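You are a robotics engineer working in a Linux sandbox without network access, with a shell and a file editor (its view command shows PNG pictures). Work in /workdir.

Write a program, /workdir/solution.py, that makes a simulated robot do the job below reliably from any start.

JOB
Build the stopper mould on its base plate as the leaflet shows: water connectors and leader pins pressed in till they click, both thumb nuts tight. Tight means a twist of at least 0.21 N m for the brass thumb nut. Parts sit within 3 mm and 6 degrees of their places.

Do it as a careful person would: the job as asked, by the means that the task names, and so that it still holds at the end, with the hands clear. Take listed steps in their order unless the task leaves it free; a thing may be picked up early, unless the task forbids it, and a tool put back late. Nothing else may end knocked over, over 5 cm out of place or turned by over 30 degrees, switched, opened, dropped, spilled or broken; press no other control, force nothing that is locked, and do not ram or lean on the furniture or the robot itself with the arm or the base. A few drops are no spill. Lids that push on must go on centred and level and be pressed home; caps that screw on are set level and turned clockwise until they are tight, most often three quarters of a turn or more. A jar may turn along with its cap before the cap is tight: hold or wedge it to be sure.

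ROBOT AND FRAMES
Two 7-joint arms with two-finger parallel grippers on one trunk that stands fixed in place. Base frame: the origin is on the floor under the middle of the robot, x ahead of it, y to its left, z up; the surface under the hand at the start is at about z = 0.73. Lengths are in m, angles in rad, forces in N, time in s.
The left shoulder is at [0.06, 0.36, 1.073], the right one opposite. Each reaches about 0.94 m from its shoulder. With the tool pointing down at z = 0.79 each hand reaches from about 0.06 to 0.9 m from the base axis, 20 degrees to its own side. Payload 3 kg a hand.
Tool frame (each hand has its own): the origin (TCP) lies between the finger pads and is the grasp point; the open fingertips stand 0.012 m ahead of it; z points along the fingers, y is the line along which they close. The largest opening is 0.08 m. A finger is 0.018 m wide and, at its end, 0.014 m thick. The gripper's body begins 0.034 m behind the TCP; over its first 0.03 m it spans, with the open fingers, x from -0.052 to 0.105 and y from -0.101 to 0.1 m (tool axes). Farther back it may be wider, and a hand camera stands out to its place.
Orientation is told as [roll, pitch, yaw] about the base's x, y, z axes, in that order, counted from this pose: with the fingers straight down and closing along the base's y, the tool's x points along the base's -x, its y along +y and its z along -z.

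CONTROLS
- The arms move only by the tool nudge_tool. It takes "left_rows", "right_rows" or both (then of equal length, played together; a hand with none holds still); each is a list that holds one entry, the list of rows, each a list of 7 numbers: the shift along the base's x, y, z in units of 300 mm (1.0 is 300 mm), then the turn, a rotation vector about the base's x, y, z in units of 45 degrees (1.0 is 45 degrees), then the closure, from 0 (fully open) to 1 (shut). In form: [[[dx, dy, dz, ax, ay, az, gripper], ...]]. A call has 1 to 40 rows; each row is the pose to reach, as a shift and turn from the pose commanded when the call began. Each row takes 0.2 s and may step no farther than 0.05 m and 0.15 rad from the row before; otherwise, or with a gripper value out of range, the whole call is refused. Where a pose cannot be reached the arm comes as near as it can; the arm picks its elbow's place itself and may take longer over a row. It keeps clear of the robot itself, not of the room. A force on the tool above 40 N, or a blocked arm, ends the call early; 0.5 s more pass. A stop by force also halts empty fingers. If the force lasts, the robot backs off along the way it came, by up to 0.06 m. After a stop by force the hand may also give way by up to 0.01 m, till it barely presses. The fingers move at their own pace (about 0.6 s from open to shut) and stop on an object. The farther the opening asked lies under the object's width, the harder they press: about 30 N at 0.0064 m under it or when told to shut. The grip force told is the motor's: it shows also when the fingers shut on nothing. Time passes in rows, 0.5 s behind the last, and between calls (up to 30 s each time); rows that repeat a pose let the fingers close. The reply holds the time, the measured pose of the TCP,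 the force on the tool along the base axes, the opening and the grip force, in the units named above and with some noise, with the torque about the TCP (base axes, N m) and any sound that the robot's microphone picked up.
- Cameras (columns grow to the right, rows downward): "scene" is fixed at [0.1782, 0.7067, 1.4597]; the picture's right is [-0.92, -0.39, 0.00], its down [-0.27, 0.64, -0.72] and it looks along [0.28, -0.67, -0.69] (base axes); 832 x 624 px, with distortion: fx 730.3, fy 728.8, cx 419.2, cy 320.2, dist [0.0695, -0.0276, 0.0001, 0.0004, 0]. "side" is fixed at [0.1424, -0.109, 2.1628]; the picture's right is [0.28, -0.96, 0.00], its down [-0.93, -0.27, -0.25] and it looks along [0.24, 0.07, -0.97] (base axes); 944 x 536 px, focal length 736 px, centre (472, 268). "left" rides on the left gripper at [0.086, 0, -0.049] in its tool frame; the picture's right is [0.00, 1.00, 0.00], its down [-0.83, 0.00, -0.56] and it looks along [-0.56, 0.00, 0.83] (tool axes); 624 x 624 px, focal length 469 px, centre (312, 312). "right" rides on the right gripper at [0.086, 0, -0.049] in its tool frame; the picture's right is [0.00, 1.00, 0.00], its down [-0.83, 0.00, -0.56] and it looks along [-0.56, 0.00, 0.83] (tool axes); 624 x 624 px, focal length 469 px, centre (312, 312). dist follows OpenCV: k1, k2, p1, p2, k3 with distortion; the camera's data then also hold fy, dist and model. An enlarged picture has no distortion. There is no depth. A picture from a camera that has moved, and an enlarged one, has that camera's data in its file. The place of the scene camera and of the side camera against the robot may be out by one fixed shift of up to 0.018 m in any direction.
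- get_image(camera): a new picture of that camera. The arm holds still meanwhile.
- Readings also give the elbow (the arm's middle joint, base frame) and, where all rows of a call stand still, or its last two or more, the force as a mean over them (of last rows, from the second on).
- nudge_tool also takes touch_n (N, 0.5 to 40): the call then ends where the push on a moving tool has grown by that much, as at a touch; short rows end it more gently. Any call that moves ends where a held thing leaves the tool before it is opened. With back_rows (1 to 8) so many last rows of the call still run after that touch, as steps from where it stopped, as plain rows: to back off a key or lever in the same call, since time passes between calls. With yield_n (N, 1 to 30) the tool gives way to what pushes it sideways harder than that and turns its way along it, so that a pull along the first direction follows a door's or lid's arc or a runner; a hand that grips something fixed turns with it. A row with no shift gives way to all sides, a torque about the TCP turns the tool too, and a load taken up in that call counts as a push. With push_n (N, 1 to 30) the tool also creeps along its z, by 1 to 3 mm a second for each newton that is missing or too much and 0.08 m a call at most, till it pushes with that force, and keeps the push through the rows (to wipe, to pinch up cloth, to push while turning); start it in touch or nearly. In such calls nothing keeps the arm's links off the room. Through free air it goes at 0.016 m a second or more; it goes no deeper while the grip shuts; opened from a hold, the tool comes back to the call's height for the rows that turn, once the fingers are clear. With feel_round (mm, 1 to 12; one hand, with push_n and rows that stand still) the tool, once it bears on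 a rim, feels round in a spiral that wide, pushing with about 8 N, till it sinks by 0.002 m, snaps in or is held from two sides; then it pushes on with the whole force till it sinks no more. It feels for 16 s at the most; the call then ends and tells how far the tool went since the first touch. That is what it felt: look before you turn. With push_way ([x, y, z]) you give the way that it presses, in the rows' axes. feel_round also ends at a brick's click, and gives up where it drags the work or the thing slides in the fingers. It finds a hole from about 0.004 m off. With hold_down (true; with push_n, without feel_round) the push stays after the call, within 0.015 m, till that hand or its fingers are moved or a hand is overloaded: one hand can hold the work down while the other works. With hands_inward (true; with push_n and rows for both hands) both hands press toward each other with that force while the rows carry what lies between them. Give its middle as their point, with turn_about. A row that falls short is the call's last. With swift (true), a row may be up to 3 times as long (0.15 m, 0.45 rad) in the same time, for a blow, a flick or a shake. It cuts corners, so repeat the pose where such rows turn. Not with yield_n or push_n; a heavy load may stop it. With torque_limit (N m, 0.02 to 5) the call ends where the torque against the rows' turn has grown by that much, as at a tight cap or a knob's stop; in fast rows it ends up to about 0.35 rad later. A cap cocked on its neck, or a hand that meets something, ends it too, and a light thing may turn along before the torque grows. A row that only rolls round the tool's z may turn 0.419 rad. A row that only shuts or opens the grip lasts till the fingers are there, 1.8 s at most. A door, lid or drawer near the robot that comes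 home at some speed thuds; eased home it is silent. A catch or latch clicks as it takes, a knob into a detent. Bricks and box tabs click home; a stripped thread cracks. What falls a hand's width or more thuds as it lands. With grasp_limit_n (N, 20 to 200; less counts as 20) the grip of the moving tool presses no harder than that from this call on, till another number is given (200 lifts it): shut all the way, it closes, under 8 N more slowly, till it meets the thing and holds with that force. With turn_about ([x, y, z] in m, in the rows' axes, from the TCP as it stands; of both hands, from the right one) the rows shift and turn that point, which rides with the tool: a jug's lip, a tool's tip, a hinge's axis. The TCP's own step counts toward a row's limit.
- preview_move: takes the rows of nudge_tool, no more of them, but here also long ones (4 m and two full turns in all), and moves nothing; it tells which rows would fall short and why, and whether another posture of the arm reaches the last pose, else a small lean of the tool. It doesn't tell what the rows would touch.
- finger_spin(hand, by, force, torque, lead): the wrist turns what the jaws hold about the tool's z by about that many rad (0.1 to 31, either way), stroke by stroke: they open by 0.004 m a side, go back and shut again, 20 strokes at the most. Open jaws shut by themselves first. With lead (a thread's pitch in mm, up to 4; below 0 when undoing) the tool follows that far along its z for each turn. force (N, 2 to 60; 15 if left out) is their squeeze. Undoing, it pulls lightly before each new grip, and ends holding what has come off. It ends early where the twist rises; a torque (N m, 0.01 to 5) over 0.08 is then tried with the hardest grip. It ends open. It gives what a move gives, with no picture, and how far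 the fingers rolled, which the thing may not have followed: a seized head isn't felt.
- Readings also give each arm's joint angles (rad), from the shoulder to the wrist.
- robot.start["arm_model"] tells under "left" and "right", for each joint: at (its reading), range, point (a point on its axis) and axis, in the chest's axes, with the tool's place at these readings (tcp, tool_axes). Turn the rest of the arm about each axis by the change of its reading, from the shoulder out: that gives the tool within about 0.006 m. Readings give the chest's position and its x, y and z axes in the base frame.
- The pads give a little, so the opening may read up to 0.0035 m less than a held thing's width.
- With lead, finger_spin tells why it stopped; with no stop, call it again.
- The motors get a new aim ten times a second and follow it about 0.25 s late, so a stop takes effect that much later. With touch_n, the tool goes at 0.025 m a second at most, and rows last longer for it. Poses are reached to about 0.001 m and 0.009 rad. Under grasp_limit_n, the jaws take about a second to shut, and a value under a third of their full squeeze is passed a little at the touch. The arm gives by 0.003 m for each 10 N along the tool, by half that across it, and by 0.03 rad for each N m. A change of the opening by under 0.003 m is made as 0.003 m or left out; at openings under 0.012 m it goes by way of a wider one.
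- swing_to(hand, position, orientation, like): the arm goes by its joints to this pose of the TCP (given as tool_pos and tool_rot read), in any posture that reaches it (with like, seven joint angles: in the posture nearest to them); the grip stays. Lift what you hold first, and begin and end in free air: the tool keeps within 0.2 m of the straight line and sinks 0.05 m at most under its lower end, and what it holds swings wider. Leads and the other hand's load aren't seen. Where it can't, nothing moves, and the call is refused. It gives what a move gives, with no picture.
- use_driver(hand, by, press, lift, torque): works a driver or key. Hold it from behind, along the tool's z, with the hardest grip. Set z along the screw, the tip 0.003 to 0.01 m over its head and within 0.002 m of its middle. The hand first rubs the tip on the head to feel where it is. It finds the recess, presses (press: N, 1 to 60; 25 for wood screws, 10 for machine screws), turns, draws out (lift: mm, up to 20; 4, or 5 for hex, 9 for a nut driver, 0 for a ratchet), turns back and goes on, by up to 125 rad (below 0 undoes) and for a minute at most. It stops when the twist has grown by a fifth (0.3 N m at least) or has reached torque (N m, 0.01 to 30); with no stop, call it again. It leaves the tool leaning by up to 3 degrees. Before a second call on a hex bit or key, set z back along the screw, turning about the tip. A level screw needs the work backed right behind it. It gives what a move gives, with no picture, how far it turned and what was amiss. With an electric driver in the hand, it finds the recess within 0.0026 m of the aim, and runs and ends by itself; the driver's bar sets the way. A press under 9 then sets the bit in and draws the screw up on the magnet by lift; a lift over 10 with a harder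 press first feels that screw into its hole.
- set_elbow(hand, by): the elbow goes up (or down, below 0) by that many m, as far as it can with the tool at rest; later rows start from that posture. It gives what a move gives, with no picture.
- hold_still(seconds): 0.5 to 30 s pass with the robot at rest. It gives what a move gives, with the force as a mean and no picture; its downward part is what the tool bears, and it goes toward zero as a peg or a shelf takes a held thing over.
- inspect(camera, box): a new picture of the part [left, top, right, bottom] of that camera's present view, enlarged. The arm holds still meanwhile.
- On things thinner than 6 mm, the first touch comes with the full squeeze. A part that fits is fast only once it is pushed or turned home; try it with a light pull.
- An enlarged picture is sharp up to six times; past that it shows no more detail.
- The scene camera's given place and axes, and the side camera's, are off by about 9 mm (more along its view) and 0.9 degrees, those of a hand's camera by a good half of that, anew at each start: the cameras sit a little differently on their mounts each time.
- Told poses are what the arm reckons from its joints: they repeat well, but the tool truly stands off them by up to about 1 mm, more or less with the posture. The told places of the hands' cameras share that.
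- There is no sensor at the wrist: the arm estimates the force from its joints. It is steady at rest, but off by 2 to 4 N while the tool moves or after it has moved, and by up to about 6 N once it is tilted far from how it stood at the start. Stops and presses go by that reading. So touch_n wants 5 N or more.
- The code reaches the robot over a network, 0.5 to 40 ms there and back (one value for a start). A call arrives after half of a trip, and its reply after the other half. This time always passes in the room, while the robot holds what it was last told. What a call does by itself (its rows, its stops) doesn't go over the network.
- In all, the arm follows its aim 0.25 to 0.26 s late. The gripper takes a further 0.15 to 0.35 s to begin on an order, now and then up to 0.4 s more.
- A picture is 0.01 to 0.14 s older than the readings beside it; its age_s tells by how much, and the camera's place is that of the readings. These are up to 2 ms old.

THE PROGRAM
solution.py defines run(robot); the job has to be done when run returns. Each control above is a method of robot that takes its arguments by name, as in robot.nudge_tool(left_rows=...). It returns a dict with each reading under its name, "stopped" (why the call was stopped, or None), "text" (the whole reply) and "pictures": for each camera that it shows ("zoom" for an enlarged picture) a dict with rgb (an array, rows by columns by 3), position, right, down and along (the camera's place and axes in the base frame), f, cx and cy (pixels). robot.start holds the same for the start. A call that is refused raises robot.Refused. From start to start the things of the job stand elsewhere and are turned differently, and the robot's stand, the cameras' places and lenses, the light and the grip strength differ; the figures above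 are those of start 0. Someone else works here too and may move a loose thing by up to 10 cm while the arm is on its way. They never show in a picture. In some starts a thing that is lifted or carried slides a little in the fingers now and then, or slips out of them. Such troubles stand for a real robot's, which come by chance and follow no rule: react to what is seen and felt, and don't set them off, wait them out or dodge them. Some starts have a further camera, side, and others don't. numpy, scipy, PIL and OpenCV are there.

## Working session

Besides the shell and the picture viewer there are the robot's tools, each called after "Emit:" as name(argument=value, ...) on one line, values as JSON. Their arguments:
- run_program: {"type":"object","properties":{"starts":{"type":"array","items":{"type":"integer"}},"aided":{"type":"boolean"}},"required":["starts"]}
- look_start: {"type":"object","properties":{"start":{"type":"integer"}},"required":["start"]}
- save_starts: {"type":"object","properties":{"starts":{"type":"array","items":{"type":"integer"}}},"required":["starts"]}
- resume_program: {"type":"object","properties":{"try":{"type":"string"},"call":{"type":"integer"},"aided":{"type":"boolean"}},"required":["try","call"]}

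Start 0 reads:
time_s: 0.0
left_tool_pos: [0.519, 0.1208, 1.098]
left_tool_rot: [0.001, 0.003, 0.002]
left_force: [0.0, 0.0, 0.0]
left_torque: [0.0, 0.0, 0.0]
left_grip_width: 0.0799
left_gripper_force: 0.1
left_joint angles: [0.379, -0.108, 0.098, 2.124, 0.012, 1.129, 0.473]
left_elbow: [0.101, 0.335, 1.3958]
right_tool_pos: [0.5269, -0.4306, 1.106]
right_tool_rot: [0.0, 0.0, 0.0]
right_force: [0.0, 0.0, 0.0]
right_torque: [0.0, 0.0, 0.0]
right_grip_width: 0.0799
right_gripper_force: 0.0
right_joint angles: [-0.14, -0.253, -0.01, 2.257, -0.002, 1.136, -0.148]
right_elbow: [0.0611, -0.361, 1.4002]
chest position: [0.0001, -0.0002, 1.0729]
chest axes: [[1.0, 0.0, 0.0], [0.0, 1.0, 0.0], [0.0, 0.0, 1.0]]
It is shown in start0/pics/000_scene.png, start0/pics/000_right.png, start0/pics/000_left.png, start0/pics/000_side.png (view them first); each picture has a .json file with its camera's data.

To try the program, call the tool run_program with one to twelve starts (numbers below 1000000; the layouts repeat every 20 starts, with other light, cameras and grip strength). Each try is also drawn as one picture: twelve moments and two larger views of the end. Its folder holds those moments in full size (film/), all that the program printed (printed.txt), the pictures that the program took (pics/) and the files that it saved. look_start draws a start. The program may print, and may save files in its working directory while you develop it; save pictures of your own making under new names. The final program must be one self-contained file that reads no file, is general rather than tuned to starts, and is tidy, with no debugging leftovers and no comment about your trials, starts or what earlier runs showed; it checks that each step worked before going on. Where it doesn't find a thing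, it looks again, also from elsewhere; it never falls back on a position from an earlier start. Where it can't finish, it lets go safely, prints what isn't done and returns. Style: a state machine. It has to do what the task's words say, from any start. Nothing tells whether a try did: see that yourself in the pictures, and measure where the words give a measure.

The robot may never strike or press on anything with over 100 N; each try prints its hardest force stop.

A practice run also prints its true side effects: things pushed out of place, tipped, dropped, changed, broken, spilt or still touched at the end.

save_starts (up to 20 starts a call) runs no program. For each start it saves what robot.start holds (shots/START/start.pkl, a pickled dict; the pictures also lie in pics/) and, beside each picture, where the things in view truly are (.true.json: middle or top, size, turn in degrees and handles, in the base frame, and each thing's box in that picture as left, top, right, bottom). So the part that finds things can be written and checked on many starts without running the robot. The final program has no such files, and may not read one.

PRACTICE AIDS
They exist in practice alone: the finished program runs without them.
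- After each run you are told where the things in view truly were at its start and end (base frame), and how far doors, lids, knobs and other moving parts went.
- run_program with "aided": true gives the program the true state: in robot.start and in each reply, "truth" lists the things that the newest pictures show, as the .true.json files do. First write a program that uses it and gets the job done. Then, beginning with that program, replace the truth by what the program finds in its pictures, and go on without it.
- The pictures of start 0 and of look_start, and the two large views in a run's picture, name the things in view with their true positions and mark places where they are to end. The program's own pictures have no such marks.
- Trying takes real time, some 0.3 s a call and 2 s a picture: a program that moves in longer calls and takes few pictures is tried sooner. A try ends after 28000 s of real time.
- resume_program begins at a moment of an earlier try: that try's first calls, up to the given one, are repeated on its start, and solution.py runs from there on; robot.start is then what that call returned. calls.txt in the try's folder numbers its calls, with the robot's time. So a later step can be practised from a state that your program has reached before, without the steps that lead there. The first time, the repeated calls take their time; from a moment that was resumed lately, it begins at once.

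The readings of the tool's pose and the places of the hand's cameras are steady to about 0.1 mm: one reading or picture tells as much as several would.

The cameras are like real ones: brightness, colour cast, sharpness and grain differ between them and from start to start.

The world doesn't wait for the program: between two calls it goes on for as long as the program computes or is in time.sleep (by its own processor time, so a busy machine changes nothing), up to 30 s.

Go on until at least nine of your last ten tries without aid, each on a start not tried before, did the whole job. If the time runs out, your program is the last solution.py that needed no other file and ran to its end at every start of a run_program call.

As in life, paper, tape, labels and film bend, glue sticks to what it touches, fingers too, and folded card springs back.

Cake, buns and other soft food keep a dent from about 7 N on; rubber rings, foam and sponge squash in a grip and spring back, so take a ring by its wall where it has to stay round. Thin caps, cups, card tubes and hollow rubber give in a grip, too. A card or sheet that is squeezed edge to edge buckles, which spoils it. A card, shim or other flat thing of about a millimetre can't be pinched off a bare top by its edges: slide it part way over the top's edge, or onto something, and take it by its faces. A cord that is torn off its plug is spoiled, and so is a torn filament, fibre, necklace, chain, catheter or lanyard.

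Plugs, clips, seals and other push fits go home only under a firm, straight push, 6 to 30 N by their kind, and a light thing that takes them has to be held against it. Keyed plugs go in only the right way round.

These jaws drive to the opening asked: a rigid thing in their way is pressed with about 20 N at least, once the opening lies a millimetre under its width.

```bash
cd /workdir; ls -laR . | head -50; cat start0/pics/*.json; nproc; python3 -V; python3 -c "import cv2, numpy, scipy; print(cv2.__version__, numpy.__version__, scipy.__version__)"
```

```text
.:
total 16
drwxr-xr-x  4 agent agent 4096 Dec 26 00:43 .
drwxr-xr-x 22 root  root  4096 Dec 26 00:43 ..
drwxr-xr-x  2 agent agent 4096 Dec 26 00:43 pics
drwxr-xr-x  3 agent agent 4096 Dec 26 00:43 start0

./pics:
total 8
drwxr-xr-x 2 agent agent 4096 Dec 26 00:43 .
drwxr-xr-x 4 agent agent 4096 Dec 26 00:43 ..

./start0:
total 12
drwxr-xr-x 3 agent agent 4096 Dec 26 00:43 .
drwxr-xr-x 4 agent agent 4096 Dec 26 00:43 ..
drwxr-xr-x 2 agent agent 4096 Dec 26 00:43 pics

./start0/pics:
total 2556
drwxr-xr-x 2 agent agent   4096 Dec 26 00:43 .
drwxr-xr-x 3 agent agent   4096 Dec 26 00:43 ..
-rw-r--r-- 1 agent agent    192 Jan  1  1970 000_left.json
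-rw-r--r-- 1 agent agent 474237 Jan  1  1970 000_left.png
-rw-r--r-- 1 agent agent    196 Jan  1  1970 000_right.json
-rw-r--r-- 1 agent agent 540881 Jan  1  1970 000_right.png
-rw-r--r-- 1 agent agent    274 Jan  1  1970 000_scene.json
-rw-r--r-- 1 agent agent 760505 Jan  1  1970 000_scene.png
-rw-r--r-- 1 agent agent    198 Jan  1  1970 000_side.json
-rw-r--r-- 1 agent agent 810834 Jan  1  1970 000_side.png
{"position": [0.4328, 0.1204, 1.1464], "right": [-0.0008, 1.0, 0.0005], "down": [0.828, 0.0003, 0.5607], "along": [0.5607, 0.001, -0.828], "f": 469.1, "cx": 312.0, "cy": 312.0, "age_s": 0.024}{"position": [0.4412, -0.431, 1.1548], "right": [0.0015, 1.0, 0.0002], "down": [0.8257, -0.0014, 0.5641], "along": [0.5641, -0.0007, -0.8258], "f": 469.1, "cx": 312.0, "cy": 312.0, "age_s": 0.019}{"position": [0.1782, 0.7067, 1.4597], "right": [-0.9215, -0.3883, 0.0], "down": [-0.2679, 0.6358, -0.7238], "along": [0.2811, -0.667, -0.69], "f": 730.3, "cx": 419.2, "cy": 320.2, "fy": 728.8, "dist": [0.0695, -0.0276, 0.0001, 0.0004, 0], "model": "radial", "age_s": 0.086}{"position": [0.1424, -0.109, 2.1628], "right": [0.2761, -0.9611, 0.0], "down": [-0.9311, -0.2675, -0.2479], "along": [0.2383, 0.0685, -0.9688], "f": 736.3, "cx": 472.0, "cy": 268.0, "age_s": 0.043}2
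Python 3.13.15
4.12.0 2.3.5 1.16.1
```

View /workdir/start0/pics/000_scene.png

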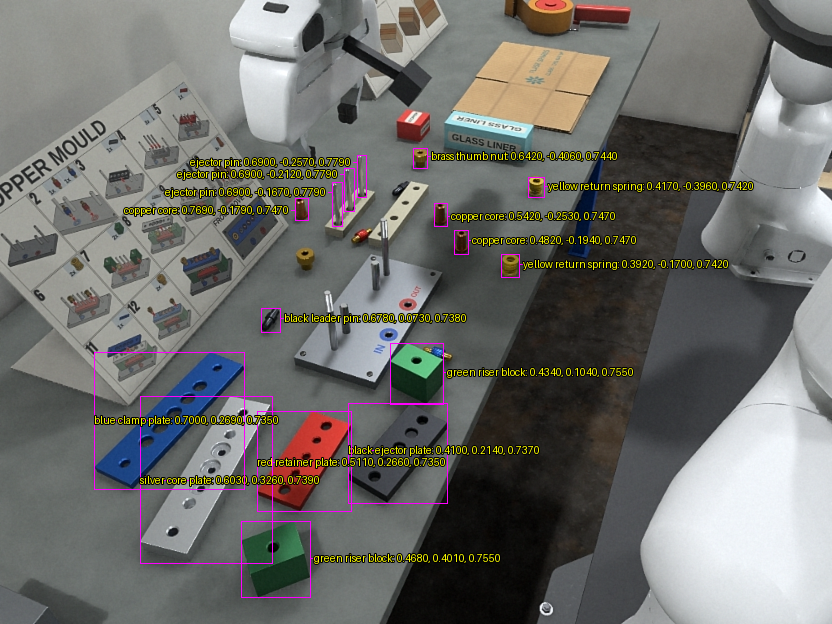

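View /workdir/start0/pics/000_right.png

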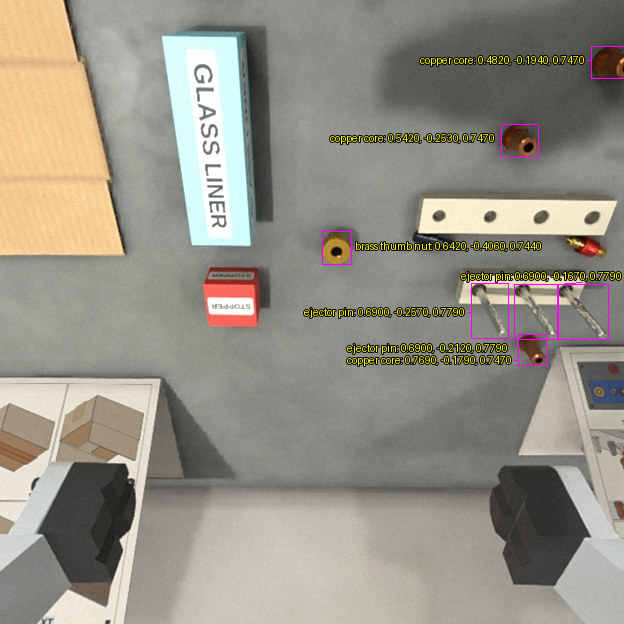

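View /workdir/start0/pics/000_left.png

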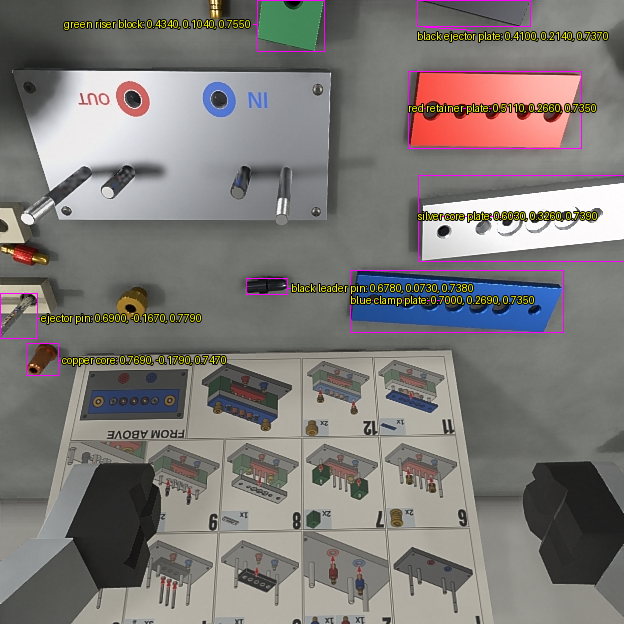

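View /workdir/start0/pics/000_side.png

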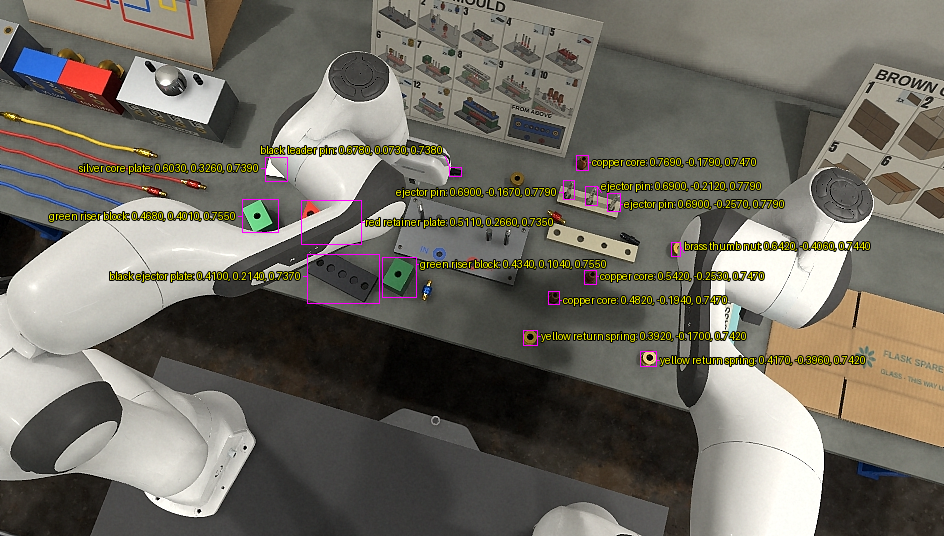

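Emit:
save_starts(starts=[0,1,2,3,4,5,6,7,8,9,10,11,12,13,14,15,16,17,18,19])

```text
shots/0: start.pkl, pics/000_scene.true.json, pics/000_right.true.json, pics/000_left.true.json, pics/000_side.true.json
shots/1: start.pkl, pics/000_scene.true.json, pics/000_right.true.json, pics/000_left.true.json, pics/000_side.true.json
shots/2: start.pkl, pics/000_scene.true.json, pics/000_right.true.json, pics/000_left.true.json, pics/000_side.true.json
shots/3: start.pkl, pics/000_scene.true.json, pics/000_right.true.json, pics/000_left.true.json, pics/000_side.true.json
shots/4: start.pkl, pics/000_scene.true.json, pics/000_right.true.json, pics/000_left.true.json, pics/000_side.true.json
shots/5: start.pkl, pics/000_scene.true.json, pics/000_right.true.json, pics/000_left.true.json, pics/000_side.true.json
shots/6: start.pkl, pics/000_scene.true.json, pics/000_right.true.json, pics/000_left.true.json, pics/000_side.true.json
shots/7: start.pkl, pics/000_scene.true.json, pics/000_right.true.json, pics/000_left.true.json, pics/000_side.true.json
shots/8: start.pkl, pics/000_scene.true.json, pics/000_right.true.json, pics/000_left.true.json, pics/000_side.true.json
shots/9: start.pkl, pics/000_scene.true.json, pics/000_right.true.json, pics/000_left.true.json, pics/000_side.true.json
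shots/10: start.pkl, pics/000_scene.true.json, pics/000_right.true.json, pics/000_left.true.json, pics/000_side.true.json
shots/11: start.pkl, pics/000_scene.true.json, pics/000_right.true.json, pics/000_left.true.json, pics/000_side.true.json
shots/12: start.pkl, pics/000_scene.true.json, pics/000_right.true.json, pics/000_left.true.json, pics/000_side.true.json
shots/13: start.pkl, pics/000_scene.true.json, pics/000_right.true.json, pics/000_left.true.json, pics/000_side.true.json
shots/14: start.pkl, pics/000_scene.true.json, pics/000_right.true.json, pics/000_left.true.json, pics/000_side.true.json
shots/15: start.pkl, pics/000_scene.true.json, pics/000_right.true.json, pics/000_left.true.json, pics/000_side.true.json
shots/16: start.pkl, pics/000_scene.true.json, pics/000_right.true.json, pics/000_left.true.json, pics/000_side.true.json
shots/17: start.pkl, pics/000_scene.true.json, pics/000_right.true.json, pics/000_left.true.json, pics/000_side.true.json
shots/18: start.pkl, pics/000_scene.true.json, pics/000_right.true.json, pics/000_left.true.json, pics/000_side.true.json
shots/19: start.pkl, pics/000_scene.true.json, pics/000_right.true.json, pics/000_left.true.json, pics/000_side.true.json
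```

```bash
cd /workdir; ls shots shots/0 shots/0/pics; cat shots/0/pics/*scene.true.json
```

```text
shots:
0
1
10
11
12
13
14
15
16
17
18
19
2
3
4
5
6
7
8
9

shots/0:
pics
start.pkl

shots/0/pics:
000_left.json
000_left.png
000_left.true.json
000_right.json
000_right.png
000_right.true.json
000_scene.json
000_scene.png
000_scene.true.json
000_side.json
000_side.png
000_side.true.json
{"time_s": 0.0, "things": [{"name": "black ejector plate", "centre": [0.41, 0.214, 0.737], "size": [0.128, 0.056, 0.014], "yaw": -101.0, "tilt": 0, "foot_top_z": [0.73, 0.744], "box": [348, 403, 447, 503]}, {"name": "red retainer plate", "centre": [0.511, 0.266, 0.735], "size": [0.128, 0.056, 0.01], "yaw": -90.0, "tilt": 0, "foot_top_z": [0.73, 0.74], "box": [257, 411, 351, 511]}, {"name": "silver core plate", "centre": [0.603, 0.326, 0.739], "size": [0.212, 0.056, 0.018], "yaw": 97.0, "tilt": 0, "foot_top_z": [0.73, 0.748], "box": [140, 396, 272, 563]}, {"name": "blue clamp plate", "centre": [0.7, 0.269, 0.735], "size": [0.212, 0.056, 0.01], "yaw": -94.0, "tilt": 0, "foot_top_z": [0.73, 0.74], "box": [94, 352, 244, 489]}, {"name": "ejector pin", "centre": [0.69, -0.167, 0.779], "size": [0.014, 0.014, 0.088], "yaw": -90.0, "tilt": 0, "foot_top_z": [0.735, 0.823], "box": [332, 182, 342, 226]}, {"name": "copper core", "centre": [0.482, -0.194, 0.747], "size": [0.022, 0.021, 0.034], "yaw": -138.0, "tilt": 0, "foot_top_z": [0.73, 0.764], "box": [454, 230, 468, 254]}, {"name": "ejector pin", "centre": [0.69, -0.212, 0.779], "size": [0.014, 0.014, 0.088], "yaw": -90.0, "tilt": 0, "foot_top_z": [0.735, 0.823], "box": [344, 168, 354, 211]}, {"name": "copper core", "centre": [0.769, -0.179, 0.747], "size": [0.022, 0.021, 0.034], "yaw": -7.0, "tilt": 0, "foot_top_z": [0.73, 0.764], "box": [295, 198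, 308, 220]}, {"name": "ejector pin", "centre": [0.69, -0.257, 0.779], "size": [0.014, 0.014, 0.088], "yaw": -90.0, "tilt": 0, "foot_top_z": [0.735, 0.823], "box": [357, 155, 366, 197]}, {"name": "copper core", "centre": [0.542, -0.253, 0.747], "size": [0.022, 0.021, 0.034], "yaw": 136.0, "tilt": 0, "foot_top_z": [0.73, 0.764], "box": [434, 203, 447, 226]}, {"name": "yellow return spring", "centre": [0.417, -0.396, 0.742], "size": [0.025, 0.024, 0.025], "yaw": 70.0, "tilt": 0, "foot_top_z": [0.73, 0.755], "box": [528, 177, 544, 197]}, {"name": "green riser block", "centre": [0.468, 0.401, 0.755], "size": [0.04, 0.056, 0.05], "yaw": 135.0, "tilt": 0, "foot_top_z": [0.73, 0.78], "box": [241, 521, 310, 597]}, {"name": "yellow return spring", "centre": [0.392, -0.17, 0.742], "size": [0.025, 0.024, 0.025], "yaw": 40.0, "tilt": 0, "foot_top_z": [0.73, 0.755], "box": [501, 254, 519, 277]}, {"name": "green riser block", "centre": [0.434, 0.104, 0.755], "size": [0.04, 0.056, 0.05], "yaw": 79.0, "tilt": 0, "foot_top_z": [0.73, 0.78], "box": [390, 343, 443, 404]}, {"name": "black leader pin", "centre": [0.678, 0.073, 0.738], "size": [0.016, 0.016, 0.041], "yaw": 95.0, "tilt": 90, "foot_top_z": [0.73, 0.746], "box": [261, 308, 280, 332]}, {"name": "brass thumb nut", "centre": [0.642, -0.406, 0.744], "size": [0.028, 0.028, 0.028], "yaw": -106.0, "tilt": 0, "foot_top_z": [0.73, 0.758], "box": [413, 148, 427, 168]}]}
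```

```bash
cd /workdir; cat > dump.py <<'E'
import json,glob,pickle,sys
for s in range(20):
    seen={}
    for f in sorted(glob.glob(f'shots/{s}/pics/*.true.json')):
        for t in json.load(open(f))['things']:
            seen[(t['name'],tuple(t.get('centre',t.get('top',[]))))]=t
    print('==',s)
    for k,t in sorted(seen.items()):
        print('  ',{a:b for a,b in t.items() if a!='box'}) if s<2 else print('  ',t['name'],t['centre'],t['yaw'],t['tilt'])
E
python3 dump.py | head -150; python3 -c "
import pickle
d=pickle.load(open('shots/0/start.pkl','rb'))
for k,v in d.items():
    if k=='pictures':
        for c,p in v.items(): print(c,{a:(b if a!='rgb' else b.shape) for a,b in p.items()})
    else: print(k,repr(v))
"
```

```text
== 0
   {'name': 'black ejector plate', 'centre': [0.41, 0.214, 0.737], 'size': [0.128, 0.056, 0.014], 'yaw': -101.0, 'tilt': 0, 'foot_top_z': [0.73, 0.744]}
   {'name': 'black leader pin', 'centre': [0.678, 0.073, 0.738], 'size': [0.016, 0.016, 0.041], 'yaw': 95.0, 'tilt': 90, 'foot_top_z': [0.73, 0.746]}
   {'name': 'blue clamp plate', 'centre': [0.7, 0.269, 0.735], 'size': [0.212, 0.056, 0.01], 'yaw': -94.0, 'tilt': 0, 'foot_top_z': [0.73, 0.74]}
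   {'name': 'brass thumb nut', 'centre': [0.642, -0.406, 0.744], 'size': [0.028, 0.028, 0.028], 'yaw': -106.0, 'tilt': 0, 'foot_top_z': [0.73, 0.758]}
   {'name': 'copper core', 'centre': [0.482, -0.194, 0.747], 'size': [0.022, 0.021, 0.034], 'yaw': -138.0, 'tilt': 0, 'foot_top_z': [0.73, 0.764]}
   {'name': 'copper core', 'centre': [0.542, -0.253, 0.747], 'size': [0.022, 0.021, 0.034], 'yaw': 136.0, 'tilt': 0, 'foot_top_z': [0.73, 0.764]}
   {'name': 'copper core', 'centre': [0.769, -0.179, 0.747], 'size': [0.022, 0.021, 0.034], 'yaw': -7.0, 'tilt': 0, 'foot_top_z': [0.73, 0.764]}
   {'name': 'ejector pin', 'centre': [0.69, -0.257, 0.779], 'size': [0.014, 0.014, 0.088], 'yaw': -90.0, 'tilt': 0, 'foot_top_z': [0.735, 0.823]}
   {'name': 'ejector pin', 'centre': [0.69, -0.212, 0.779], 'size': [0.014, 0.014, 0.088], 'yaw': -90.0, 'tilt': 0, 'foot_top_z': [0.735, 0.823]}
   {'name': 'ejector pin', 'centre': [0.69, -0.167, 0.779], 'size': [0.014, 0.014, 0.088], 'yaw': -90.0, 'tilt': 0, 'foot_top_z': [0.735, 0.823]}
   {'name': 'green riser block', 'centre': [0.434, 0.104, 0.755], 'size': [0.04, 0.056, 0.05], 'yaw': 79.0, 'tilt': 0, 'foot_top_z': [0.73, 0.78]}
   {'name': 'green riser block', 'centre': [0.468, 0.401, 0.755], 'size': [0.04, 0.056, 0.05], 'yaw': 135.0, 'tilt': 0, 'foot_top_z': [0.73, 0.78]}
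   {'name': 'red retainer plate', 'centre': [0.511, 0.266, 0.735], 'size': [0.128, 0.056, 0.01], 'yaw': -90.0, 'tilt': 0, 'foot_top_z': [0.73, 0.74]}
   {'name': 'silver core plate', 'centre': [0.603, 0.326, 0.739], 'size': [0.212, 0.056, 0.018], 'yaw': 97.0, 'tilt': 0, 'foot_top_z': [0.73, 0.748]}
   {'name': 'yellow return spring', 'centre': [0.392, -0.17, 0.742], 'size': [0.025, 0.024, 0.025], 'yaw': 40.0, 'tilt': 0, 'foot_top_z': [0.73, 0.755]}
   {'name': 'yellow return spring', 'centre': [0.417, -0.396, 0.742], 'size': [0.025, 0.024, 0.025], 'yaw': 70.0, 'tilt': 0, 'foot_top_z': [0.73, 0.755]}
== 1
   {'name': 'black ejector plate', 'centre': [0.255, 0.207, 0.737], 'size': [0.128, 0.056, 0.014], 'yaw': 71.0, 'tilt': 0, 'foot_top_z': [0.73, 0.744]}
   {'name': 'black leader pin', 'centre': [0.388, -0.232, 0.738], 'size': [0.016, 0.016, 0.041], 'yaw': 117.0, 'tilt': 90, 'foot_top_z': [0.73, 0.746]}
   {'name': 'blue clamp plate', 'centre': [0.58, 0.425, 0.735], 'size': [0.212, 0.056, 0.01], 'yaw': 86.0, 'tilt': 0, 'foot_top_z': [0.73, 0.74]}
   {'name': 'brass thumb nut', 'centre': [0.252, -0.144, 0.744], 'size': [0.028, 0.028, 0.028], 'yaw': 103.0, 'tilt': 0, 'foot_top_z': [0.73, 0.758]}
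   {'name': 'copper core', 'centre': [0.231, -0.339, 0.747], 'size': [0.022, 0.021, 0.034], 'yaw': 76.0, 'tilt': 0, 'foot_top_z': [0.73, 0.764]}
   {'name': 'copper core', 'centre': [0.304, -0.227, 0.747], 'size': [0.022, 0.021, 0.034], 'yaw': -152.0, 'tilt': 0, 'foot_top_z': [0.73, 0.764]}
   {'name': 'copper core', 'centre': [0.346, -0.145, 0.747], 'size': [0.022, 0.021, 0.034], 'yaw': 137.0, 'tilt': 0, 'foot_top_z': [0.73, 0.764]}
   {'name': 'ejector pin', 'centre': [0.54, -0.207, 0.779], 'size': [0.014, 0.014, 0.088], 'yaw': -90.0, 'tilt': 0, 'foot_top_z': [0.735, 0.823]}
   {'name': 'ejector pin', 'centre': [0.54, -0.162, 0.779], 'size': [0.014, 0.014, 0.088], 'yaw': -90.0, 'tilt': 0, 'foot_top_z': [0.735, 0.823]}
   {'name': 'ejector pin', 'centre': [0.54, -0.117, 0.779], 'size': [0.014, 0.014, 0.088], 'yaw': -90.0, 'tilt': 0, 'foot_top_z': [0.735, 0.823]}
   {'name': 'green riser block', 'centre': [0.309, 0.467, 0.755], 'size': [0.04, 0.056, 0.05], 'yaw': 119.0, 'tilt': 0, 'foot_top_z': [0.73, 0.78]}
   {'name': 'green riser block', 'centre': [0.423, 0.503, 0.755], 'size': [0.04, 0.056, 0.05], 'yaw': -124.0, 'tilt': 0, 'foot_top_z': [0.73, 0.78]}
   {'name': 'red retainer plate', 'centre': [0.354, 0.262, 0.735], 'size': [0.128, 0.056, 0.01], 'yaw': -91.0, 'tilt': 0, 'foot_top_z': [0.73, 0.74]}
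   {'name': 'silver core plate', 'centre': [0.46, 0.313, 0.739], 'size': [0.212, 0.056, 0.018], 'yaw': -106.0, 'tilt': 0, 'foot_top_z': [0.73, 0.748]}
   {'name': 'yellow return spring', 'centre': [0.559, 0.166, 0.742], 'size': [0.025, 0.024, 0.025], 'yaw': -134.0, 'tilt': 0, 'foot_top_z': [0.73, 0.755]}
   {'name': 'yellow return spring', 'centre': [0.59, -0.115, 0.742], 'size': [0.025, 0.024, 0.025], 'yaw': 113.0, 'tilt': 0, 'foot_top_z': [0.73, 0.755]}
== 2
   black ejector plate [0.405, 0.227, 0.737] -91.0 0
   black leader pin [0.548, -0.359, 0.738] -11.0 90
   blue clamp plate [0.772, 0.328, 0.735] 155.0 0
   brass thumb nut [0.641, -0.354, 0.744] 50.0 0
   copper core [0.423, -0.414, 0.747] 133.0 0
   copper core [0.696, -0.048, 0.747] -28.0 0
   copper core [0.765, -0.354, 0.747] -56.0 0
   ejector pin [0.69, -0.257, 0.779] -90.0 0
   ejector pin [0.69, -0.212, 0.779] -90.0 0
   ejector pin [0.69, -0.167, 0.779] -90.0 0
   green riser block [0.509, 0.268, 0.755] 86.0 0
   green riser block [0.511, 0.433, 0.755] 168.0 0
   red retainer plate [0.399, 0.031, 0.735] -105.0 0
   silver core plate [0.591, 0.253, 0.739] -94.0 0
   yellow return spring [0.468, -0.072, 0.742] -123.0 0
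   yellow return spring [0.517, -0.185, 0.742] 25.0 0
== 3
   black ejector plate [0.384, 0.329, 0.737] -92.0 0
   black leader pin [0.362, -0.342, 0.738] -175.0 90
   blue clamp plate [0.736, 0.406, 0.735] -93.0 0
   brass thumb nut [0.662, 0.065, 0.744] -167.0 0
   copper core [0.402, -0.049, 0.747] -162.0 0
   copper core [0.413, -0.124, 0.747] -166.0 0
   copper core [0.678, -0.232, 0.747] 46.0 0
   ejector pin [0.64, -0.207, 0.779] -90.0 0
   ejector pin [0.64, -0.162, 0.779] -90.0 0
   ejector pin [0.64, -0.117, 0.779] -90.0 0
   green riser block [0.374, 0.127, 0.755] 6.0 0
   green riser block [0.445, 0.456, 0.755] -108.0 0
   red retainer plate [0.481, 0.297, 0.735] 105.0 0
   silver core plate [0.576, 0.347, 0.739] -86.0 0
   yellow return spring [0.379, 0.004, 0.742] -170.0 0
   yellow return spring [0.617, 0.165, 0.742] 94.0 0
== 4
   black ejector plate [0.311, 0.232, 0.737] 84.0 0
   black leader pin [0.361, -0.118, 0.738] 20.0 90
   blue clamp plate [0.594, 0.316, 0.735] 98.0 0
   brass thumb nut [0.397, -0.267, 0.744] -2.0 0
   copper core [0.396, -0.17, 0.747] 33.0 0
   copper core [0.449, -0.059, 0.747] -80.0 0
   copper core [0.451, -0.115, 0.747] -13.0 0
   ejector pin [0.59, -0.157, 0.779] -90.0 0
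   ejector pin [0.59, -0.112, 0.779] -90.0 0
   ejector pin [0.59, -0.067, 0.779] -90.0 0
   green riser block [0.336, 0.413, 0.755] 18.0 0
   green riser block [0.44, 0.528, 0.755] -123.0 0
   red retainer plate [0.41, 0.332, 0.735] -90.0 0
   silver core plate [0.495, 0.363, 0.739] -87.0 0
   yellow return spring [0.285, 0.046, 0.742] 127.0 0
   yellow return spring [0.29, -0.255, 0.742] 107.0 0
== 5
   black ejector plate [0.461, 0.254, 0.737] -84.0 0
   black leader pin [0.577, -0.334, 0.738] 150.0 90
   blue clamp plate [0.732, 0.349, 0.735] -88.0 0
   brass thumb nut [0.563, -0.124, 0.744] -122.0 0
   copper core [0.435, -0.02, 0.747] -144.0 0
   copper core [0.455, 0.081, 0.747] 71.0 0
   copper core [0.512, -0.174, 0.747] 79.0 0
   ejector pin [0.74, -0.207, 0.779] -90.0 0
   ejector pin [0.74, -0.162, 0.779] -90.0 0
   ejector pin [0.74, -0.117, 0.779] -90.0 0
   green riser block [0.52, 0.383, 0.755] 16.0 0
   green riser block [0.552, 0.529, 0.755] 82.0 0
   red retainer plate [0.75, 0.07, 0.735] 38.0 0
   silver core plate [0.65, 0.324, 0.739] -90.0 0
   yellow return spring [0.48, -0.104, 0.742] 48.0 0
   yellow return spring [0.697, -0.069, 0.742] -57.0 0
== 6
   black ejector plate [0.416, 0.281, 0.737] -94.0 0
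   black leader pin [0.762, -0.247, 0.738] 114.0 90
   blue clamp plate [0.777, 0.353, 0.735] 153.0 0
   brass thumb nut [0.456, -0.157, 0.744] -47.0 0
   copper core [0.442, -0.057, 0.747] -145.0 0
   copper core [0.649, -0.436, 0.747] 158.0 0
   copper core [0.728, 0.024, 0.747] -17.0 0
   ejector pin [0.69, -0.257, 0.779] -90.0 0
   ejector pin [0.69, -0.212, 0.779] -90.0 0
   ejector pin [0.69, -0.167, 0.779] -90.0 0
   green riser block [0.42, 0.416, 0.755] -63.0 0
   green riser block [0.43, 0.059, 0.755] -137.0 0
   red retainer plate [0.51, 0.23, 0.735] -91.0 0
   silver core plate [0.588, 0.271, 0.739] -88.0 0
   yellow return spring [0.454, -0.346, 0.742] -72.0 0
   yellow return spring [0.656, -0.048, 0.742] -97.0 0
== 7
   black ejector plate [0.465, 0.219, 0.737] -95.0 0
   black leader pin [0.63, -0.43, 0.738] 87.0 90
   blue clamp plate [0.695, 0.471, 0.735] 170.0 0
   brass thumb nut [0.772, -0.382, 0.744] -7.0 0
   copper core [0.454, -0.107, 0.747] -48.0 0
   copper core [0.478, -0.263, 0.747] 120.0 0
   copper core [0.577, -0.189, 0.747] -115.0 0
   ejector pin [0.74, -0.257, 0.779] -90.0 0
   ejector pin [0.74, -0.212, 0.779] -90.0 0
   ejector pin [0.74, -0.167, 0.779] -90.0 0
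   green riser block [0.461, 0.342, 0.755] 110.0 0
   green riser block [0.74, 0.015, 0.755] 153.0 0
   red retainer plate [0.569, 0.237, 0.735] -102.0 0
   silver core plate [0.753, 0.316, 0.739] -3.0 0
   yellow return spring [0.461, -0.043, 0.742] -142.0 0
   yellow return spring [0.546, -0.25, 0.742] -40.0 0
== 8
   black ejector plate [0.312, 0.23, 0.737] 92.0 0
   black leader pin [0.452, -0.276, 0.738] -81.0 90
   blue clamp plate [0.616, 0.287, 0.735] 88.0 0
   brass thumb nut [0.72, -0.154, 0.744] 137.0 0
   copper core [0.339, -0.058, 0.747] 146.0 0
   copper core [0.384, -0.117, 0.747] 123.0 0
   copper core [0.569, 0.101, 0.747] -108.0 0
   ejector pin [0.59, -0.207, 0.779] -90.0 0
   ejector pin [0.59, -0.162, 0.779] -90.0 0
   ejector pin [0.59, -0.117, 0.779] -90.0 0
   green riser block [0.324, 0.424, 0.755] -157.0 0
   green riser block [0.417, 0.42, 0.755] -170.0 0
   red retainer plate [0.411, 0.298, 0.735] -88.0 0
stopped None
text 'time_s: 0.0\nleft_tool_pos: [0.519, 0.1208, 1.098]\nleft_tool_rot: [0.001, 0.003, 0.002]\nleft_force: [0.0, 0.0, 0.0]\nleft_torque: [0.0, 0.0, 0.0]\nleft_grip_width: 0.0799\nleft_gripper_force: 0.1\nleft_joint angles: [0.379, -0.108, 0.098, 2.124, 0.012, 1.129, 0.473]\nleft_elbow: [0.101, 0.335, 1.3958]\nright_tool_pos: [0.5269, -0.4306, 1.106]\nright_tool_rot: [0.0, 0.0, 0.0]\nright_force: [0.0, 0.0, 0.0]\nright_torque: [0.0, 0.0, 0.0]\nright_grip_width: 0.0799\nright_gripper_force: 0.0\nright_joint angles: [-0.14, -0.253, -0.01, 2.257, -0.002, 1.136, -0.148]\nright_elbow: [0.0611, -0.361, 1.4002]\nchest position: [0.0001, -0.0002, 1.0729]\nchest axes: [[1.0, 0.0, 0.0], [0.0, 1.0, 0.0], [0.0, 0.0, 1.0]]'
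time_s 0.0
left_tool_pos [0.519, 0.1208, 1.098]
left_tool_rot [0.001, 0.003, 0.002]
left_force [0.0, 0.0, 0.0]
left_torque [0.0, 0.0, 0.0]
left_grip_width 0.0799
left_gripper_force 0.1
left_joint angles [0.379, -0.108, 0.098, 2.124, 0.012, 1.129, 0.473]
left_elbow [0.101, 0.335, 1.3958]
right_tool_pos [0.5269, -0.4306, 1.106]
right_tool_rot [0.0, 0.0, 0.0]
right_force [0.0, 0.0, 0.0]
right_torque [0.0, 0.0, 0.0]
right_grip_width 0.0799
right_gripper_force 0.0
right_joint angles [-0.14, -0.253, -0.01, 2.257, -0.002, 1.136, -0.148]
right_elbow [0.0611, -0.361, 1.4002]
chest position [0.0001, -0.0002, 1.0729]
chest axes [[1.0, 0.0, 0.0], [0.0, 1.0, 0.0], [0.0, 0.0, 1.0]]
scene {'position': array([0.1782, 0.7067, 1.4597]), 'right': array([-0.9215, -0.3883,  0.    ]), 'down': array([-0.2679,  0.6358, -0.7238]), 'along': array([ 0.2811, -0.667 , -0.69  ]), 'f': 730.3, 'cx': 419.2, 'cy': 320.2, 'fy': 728.8, 'dist': array([ 0.0695, -0.0276,  0.0001,  0.0004,  0.    ]), 'model': 'radial', 'age_s': 0.086, 'rgb': (624, 832, 3)}
right {'position': array([ 0.4412, -0.431 ,  1.1548]), 'right': array([1.5e-03, 1.0e+00, 2.0e-04]), 'down': array([ 0.8257, -0.0014,  0.5641]), 'along': array([ 5.641e-01, -7.000e-04, -8.258e-01]), 'f': 469.1, 'cx': 312.0, 'cy': 312.0, 'age_s': 0.019, 'rgb': (624, 624, 3)}
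left {'position': array([0.4328, 0.1204, 1.1464]), 'right': array([-8.e-04,  1.e+00,  5.e-04]), 'down': array([8.280e-01, 3.000e-04, 5.607e-01]), 'along': array([ 0.5607,  0.001 , -0.828 ]), 'f': 469.1, 'cx': 312.0, 'cy': 312.0, 'age_s': 0.024, 'rgb': (624, 624, 3)}
side {'position': array([ 0.1424, -0.109 ,  2.1628]), 'right': array([ 0.2761, -0.9611,  0.    ]), 'down': array([-0.9311, -0.2675, -0.2479]), 'along': array([ 0.2383,  0.0685, -0.9688]), 'f': 736.3, 'cx': 472.0, 'cy': 268.0, 'age_s': 0.043, 'rgb': (536, 944, 3)}
arm_model {'left': {'at': [0.37874, -0.10856, 0.09809, 2.12389, 0.01257, 1.1294, 0.47298], 'range': [[-2.86234, 2.86234], [-1.72788, 1.72788], [-2.86234, 2.86234], [0.10472, 3.03687], [-2.86234, 2.86234], [-0.57596, 3.12414], [-3.64774, 2.07694]], 'point': [[0.06, 0.36, 0.0], [0.06, 0.36, 0.0], [0.0282, 0.3727, 0.3141], [0.101, 0.335, 0.323], [0.4411, 0.1607, 0.2322], [0.4411, 0.1607, 0.2322], [0.5191, 0.1209, 0.1249]], 'axis': [[0.0, 0.0, -1.0], [0.3697, 0.9291, 0.0], [0.1007, -0.0401, -0.9941], [0.4584, 0.8887, 0.0106], [-0.8043, 0.4097, 0.4304], [0.4536, 0.8912, -0.0007], [0.0036, -0.001, 1.0]], 'slides': [False, False, False, False, False, False, False], 'tcp': [0.5188, 0.121, 0.0249], 'tool_axes': [[-1.0, -0.0022, 0.0036], [-0.0022, 1.0, 0.001], [-0.0036, 0.001, -1.0]]}, 'right': {'at': [-0.1391, -0.2522, -0.01012, 2.25654, -0.00244, 1.13656, -0.14783], 'range': [[-2.86234, 2.86234], [-1.72788, 1.72788], [-2.86234, 2.86234], [0.10472, 3.03687], [-2.86234, 2.86234], [-0.57596, 3.12414], [-3.64774, 2.07694]], 'point': [[0.06, -0.36, 0.0], [0.06, -0.36, 0.0], [-0.0181, -0.3491, 0.306], [0.0609, -0.361, 0.3266], [0.4398, -0.4176, 0.2401], [0.4398, -0.4176, 0.2401], [0.5269, -0.4306, 0.1332]], 'axis': [[0.0, 0.0, 1.0], [0.1387, 0.9903, 0.0], [-0.2472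, 0.0346, 0.9683], [0.1484, 0.9889, 0.0025], [0.8976, -0.1337, -0.4201], [0.1474, 0.9891, 0.0003], [0.0007, 0.0002, -1.0]], 'slides': [False, False, False, False, False, False, False], 'tcp': [0.527, -0.4306, 0.0332], 'tool_axes': [[-1.0, 0.0001, -0.0007], [0.0001, 1.0, 0.0002], [0.0007, 0.0002, -1.0]]}}Exception ignored on flushing sys.stdout:
BrokenPipeError: [Errno 32] Broken pipe
```

```bash
cd /workdir; cat > mont.py <<'E'
import sys,cv2,numpy as np
out=sys.argv[1]; cols=int(sys.argv[2]); w=int(sys.argv[3]); fs=sys.argv[4:]
ims=[]
for f in fs:
    im=cv2.imread(f); h=int(im.shape[0]*w/im.shape[1]); im=cv2.resize(im,(w,h),interpolation=cv2.INTER_AREA if w<im.shape[1] else cv2.INTER_CUBIC)
    cv2.putText(im,'/'.join(f.split('/')[-3:])[-30:],(4,14),0,0.45,(0,255,255),1); ims.append(im)
H=max(i.shape[0] for i in ims)
ims=[np.pad(i,((0,H-i.shape[0]),(0,0),(0,0))) for i in ims]
while len(ims)%cols: ims.append(np.zeros_like(ims[0]))
cv2.imwrite(out,np.vstack([np.hstack(ims[i:i+cols]) for i in range(0,len(ims),cols)]))
E
mkdir -p v; python3 mont.py v/m1.png 2 832 shots/{1,2,3,4}/pics/000_scene.png;  python3 mont.py v/m2.png 2 832 shots/{5,6,7,8}/pics/000_scene.png
```

```text
(no output)
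```

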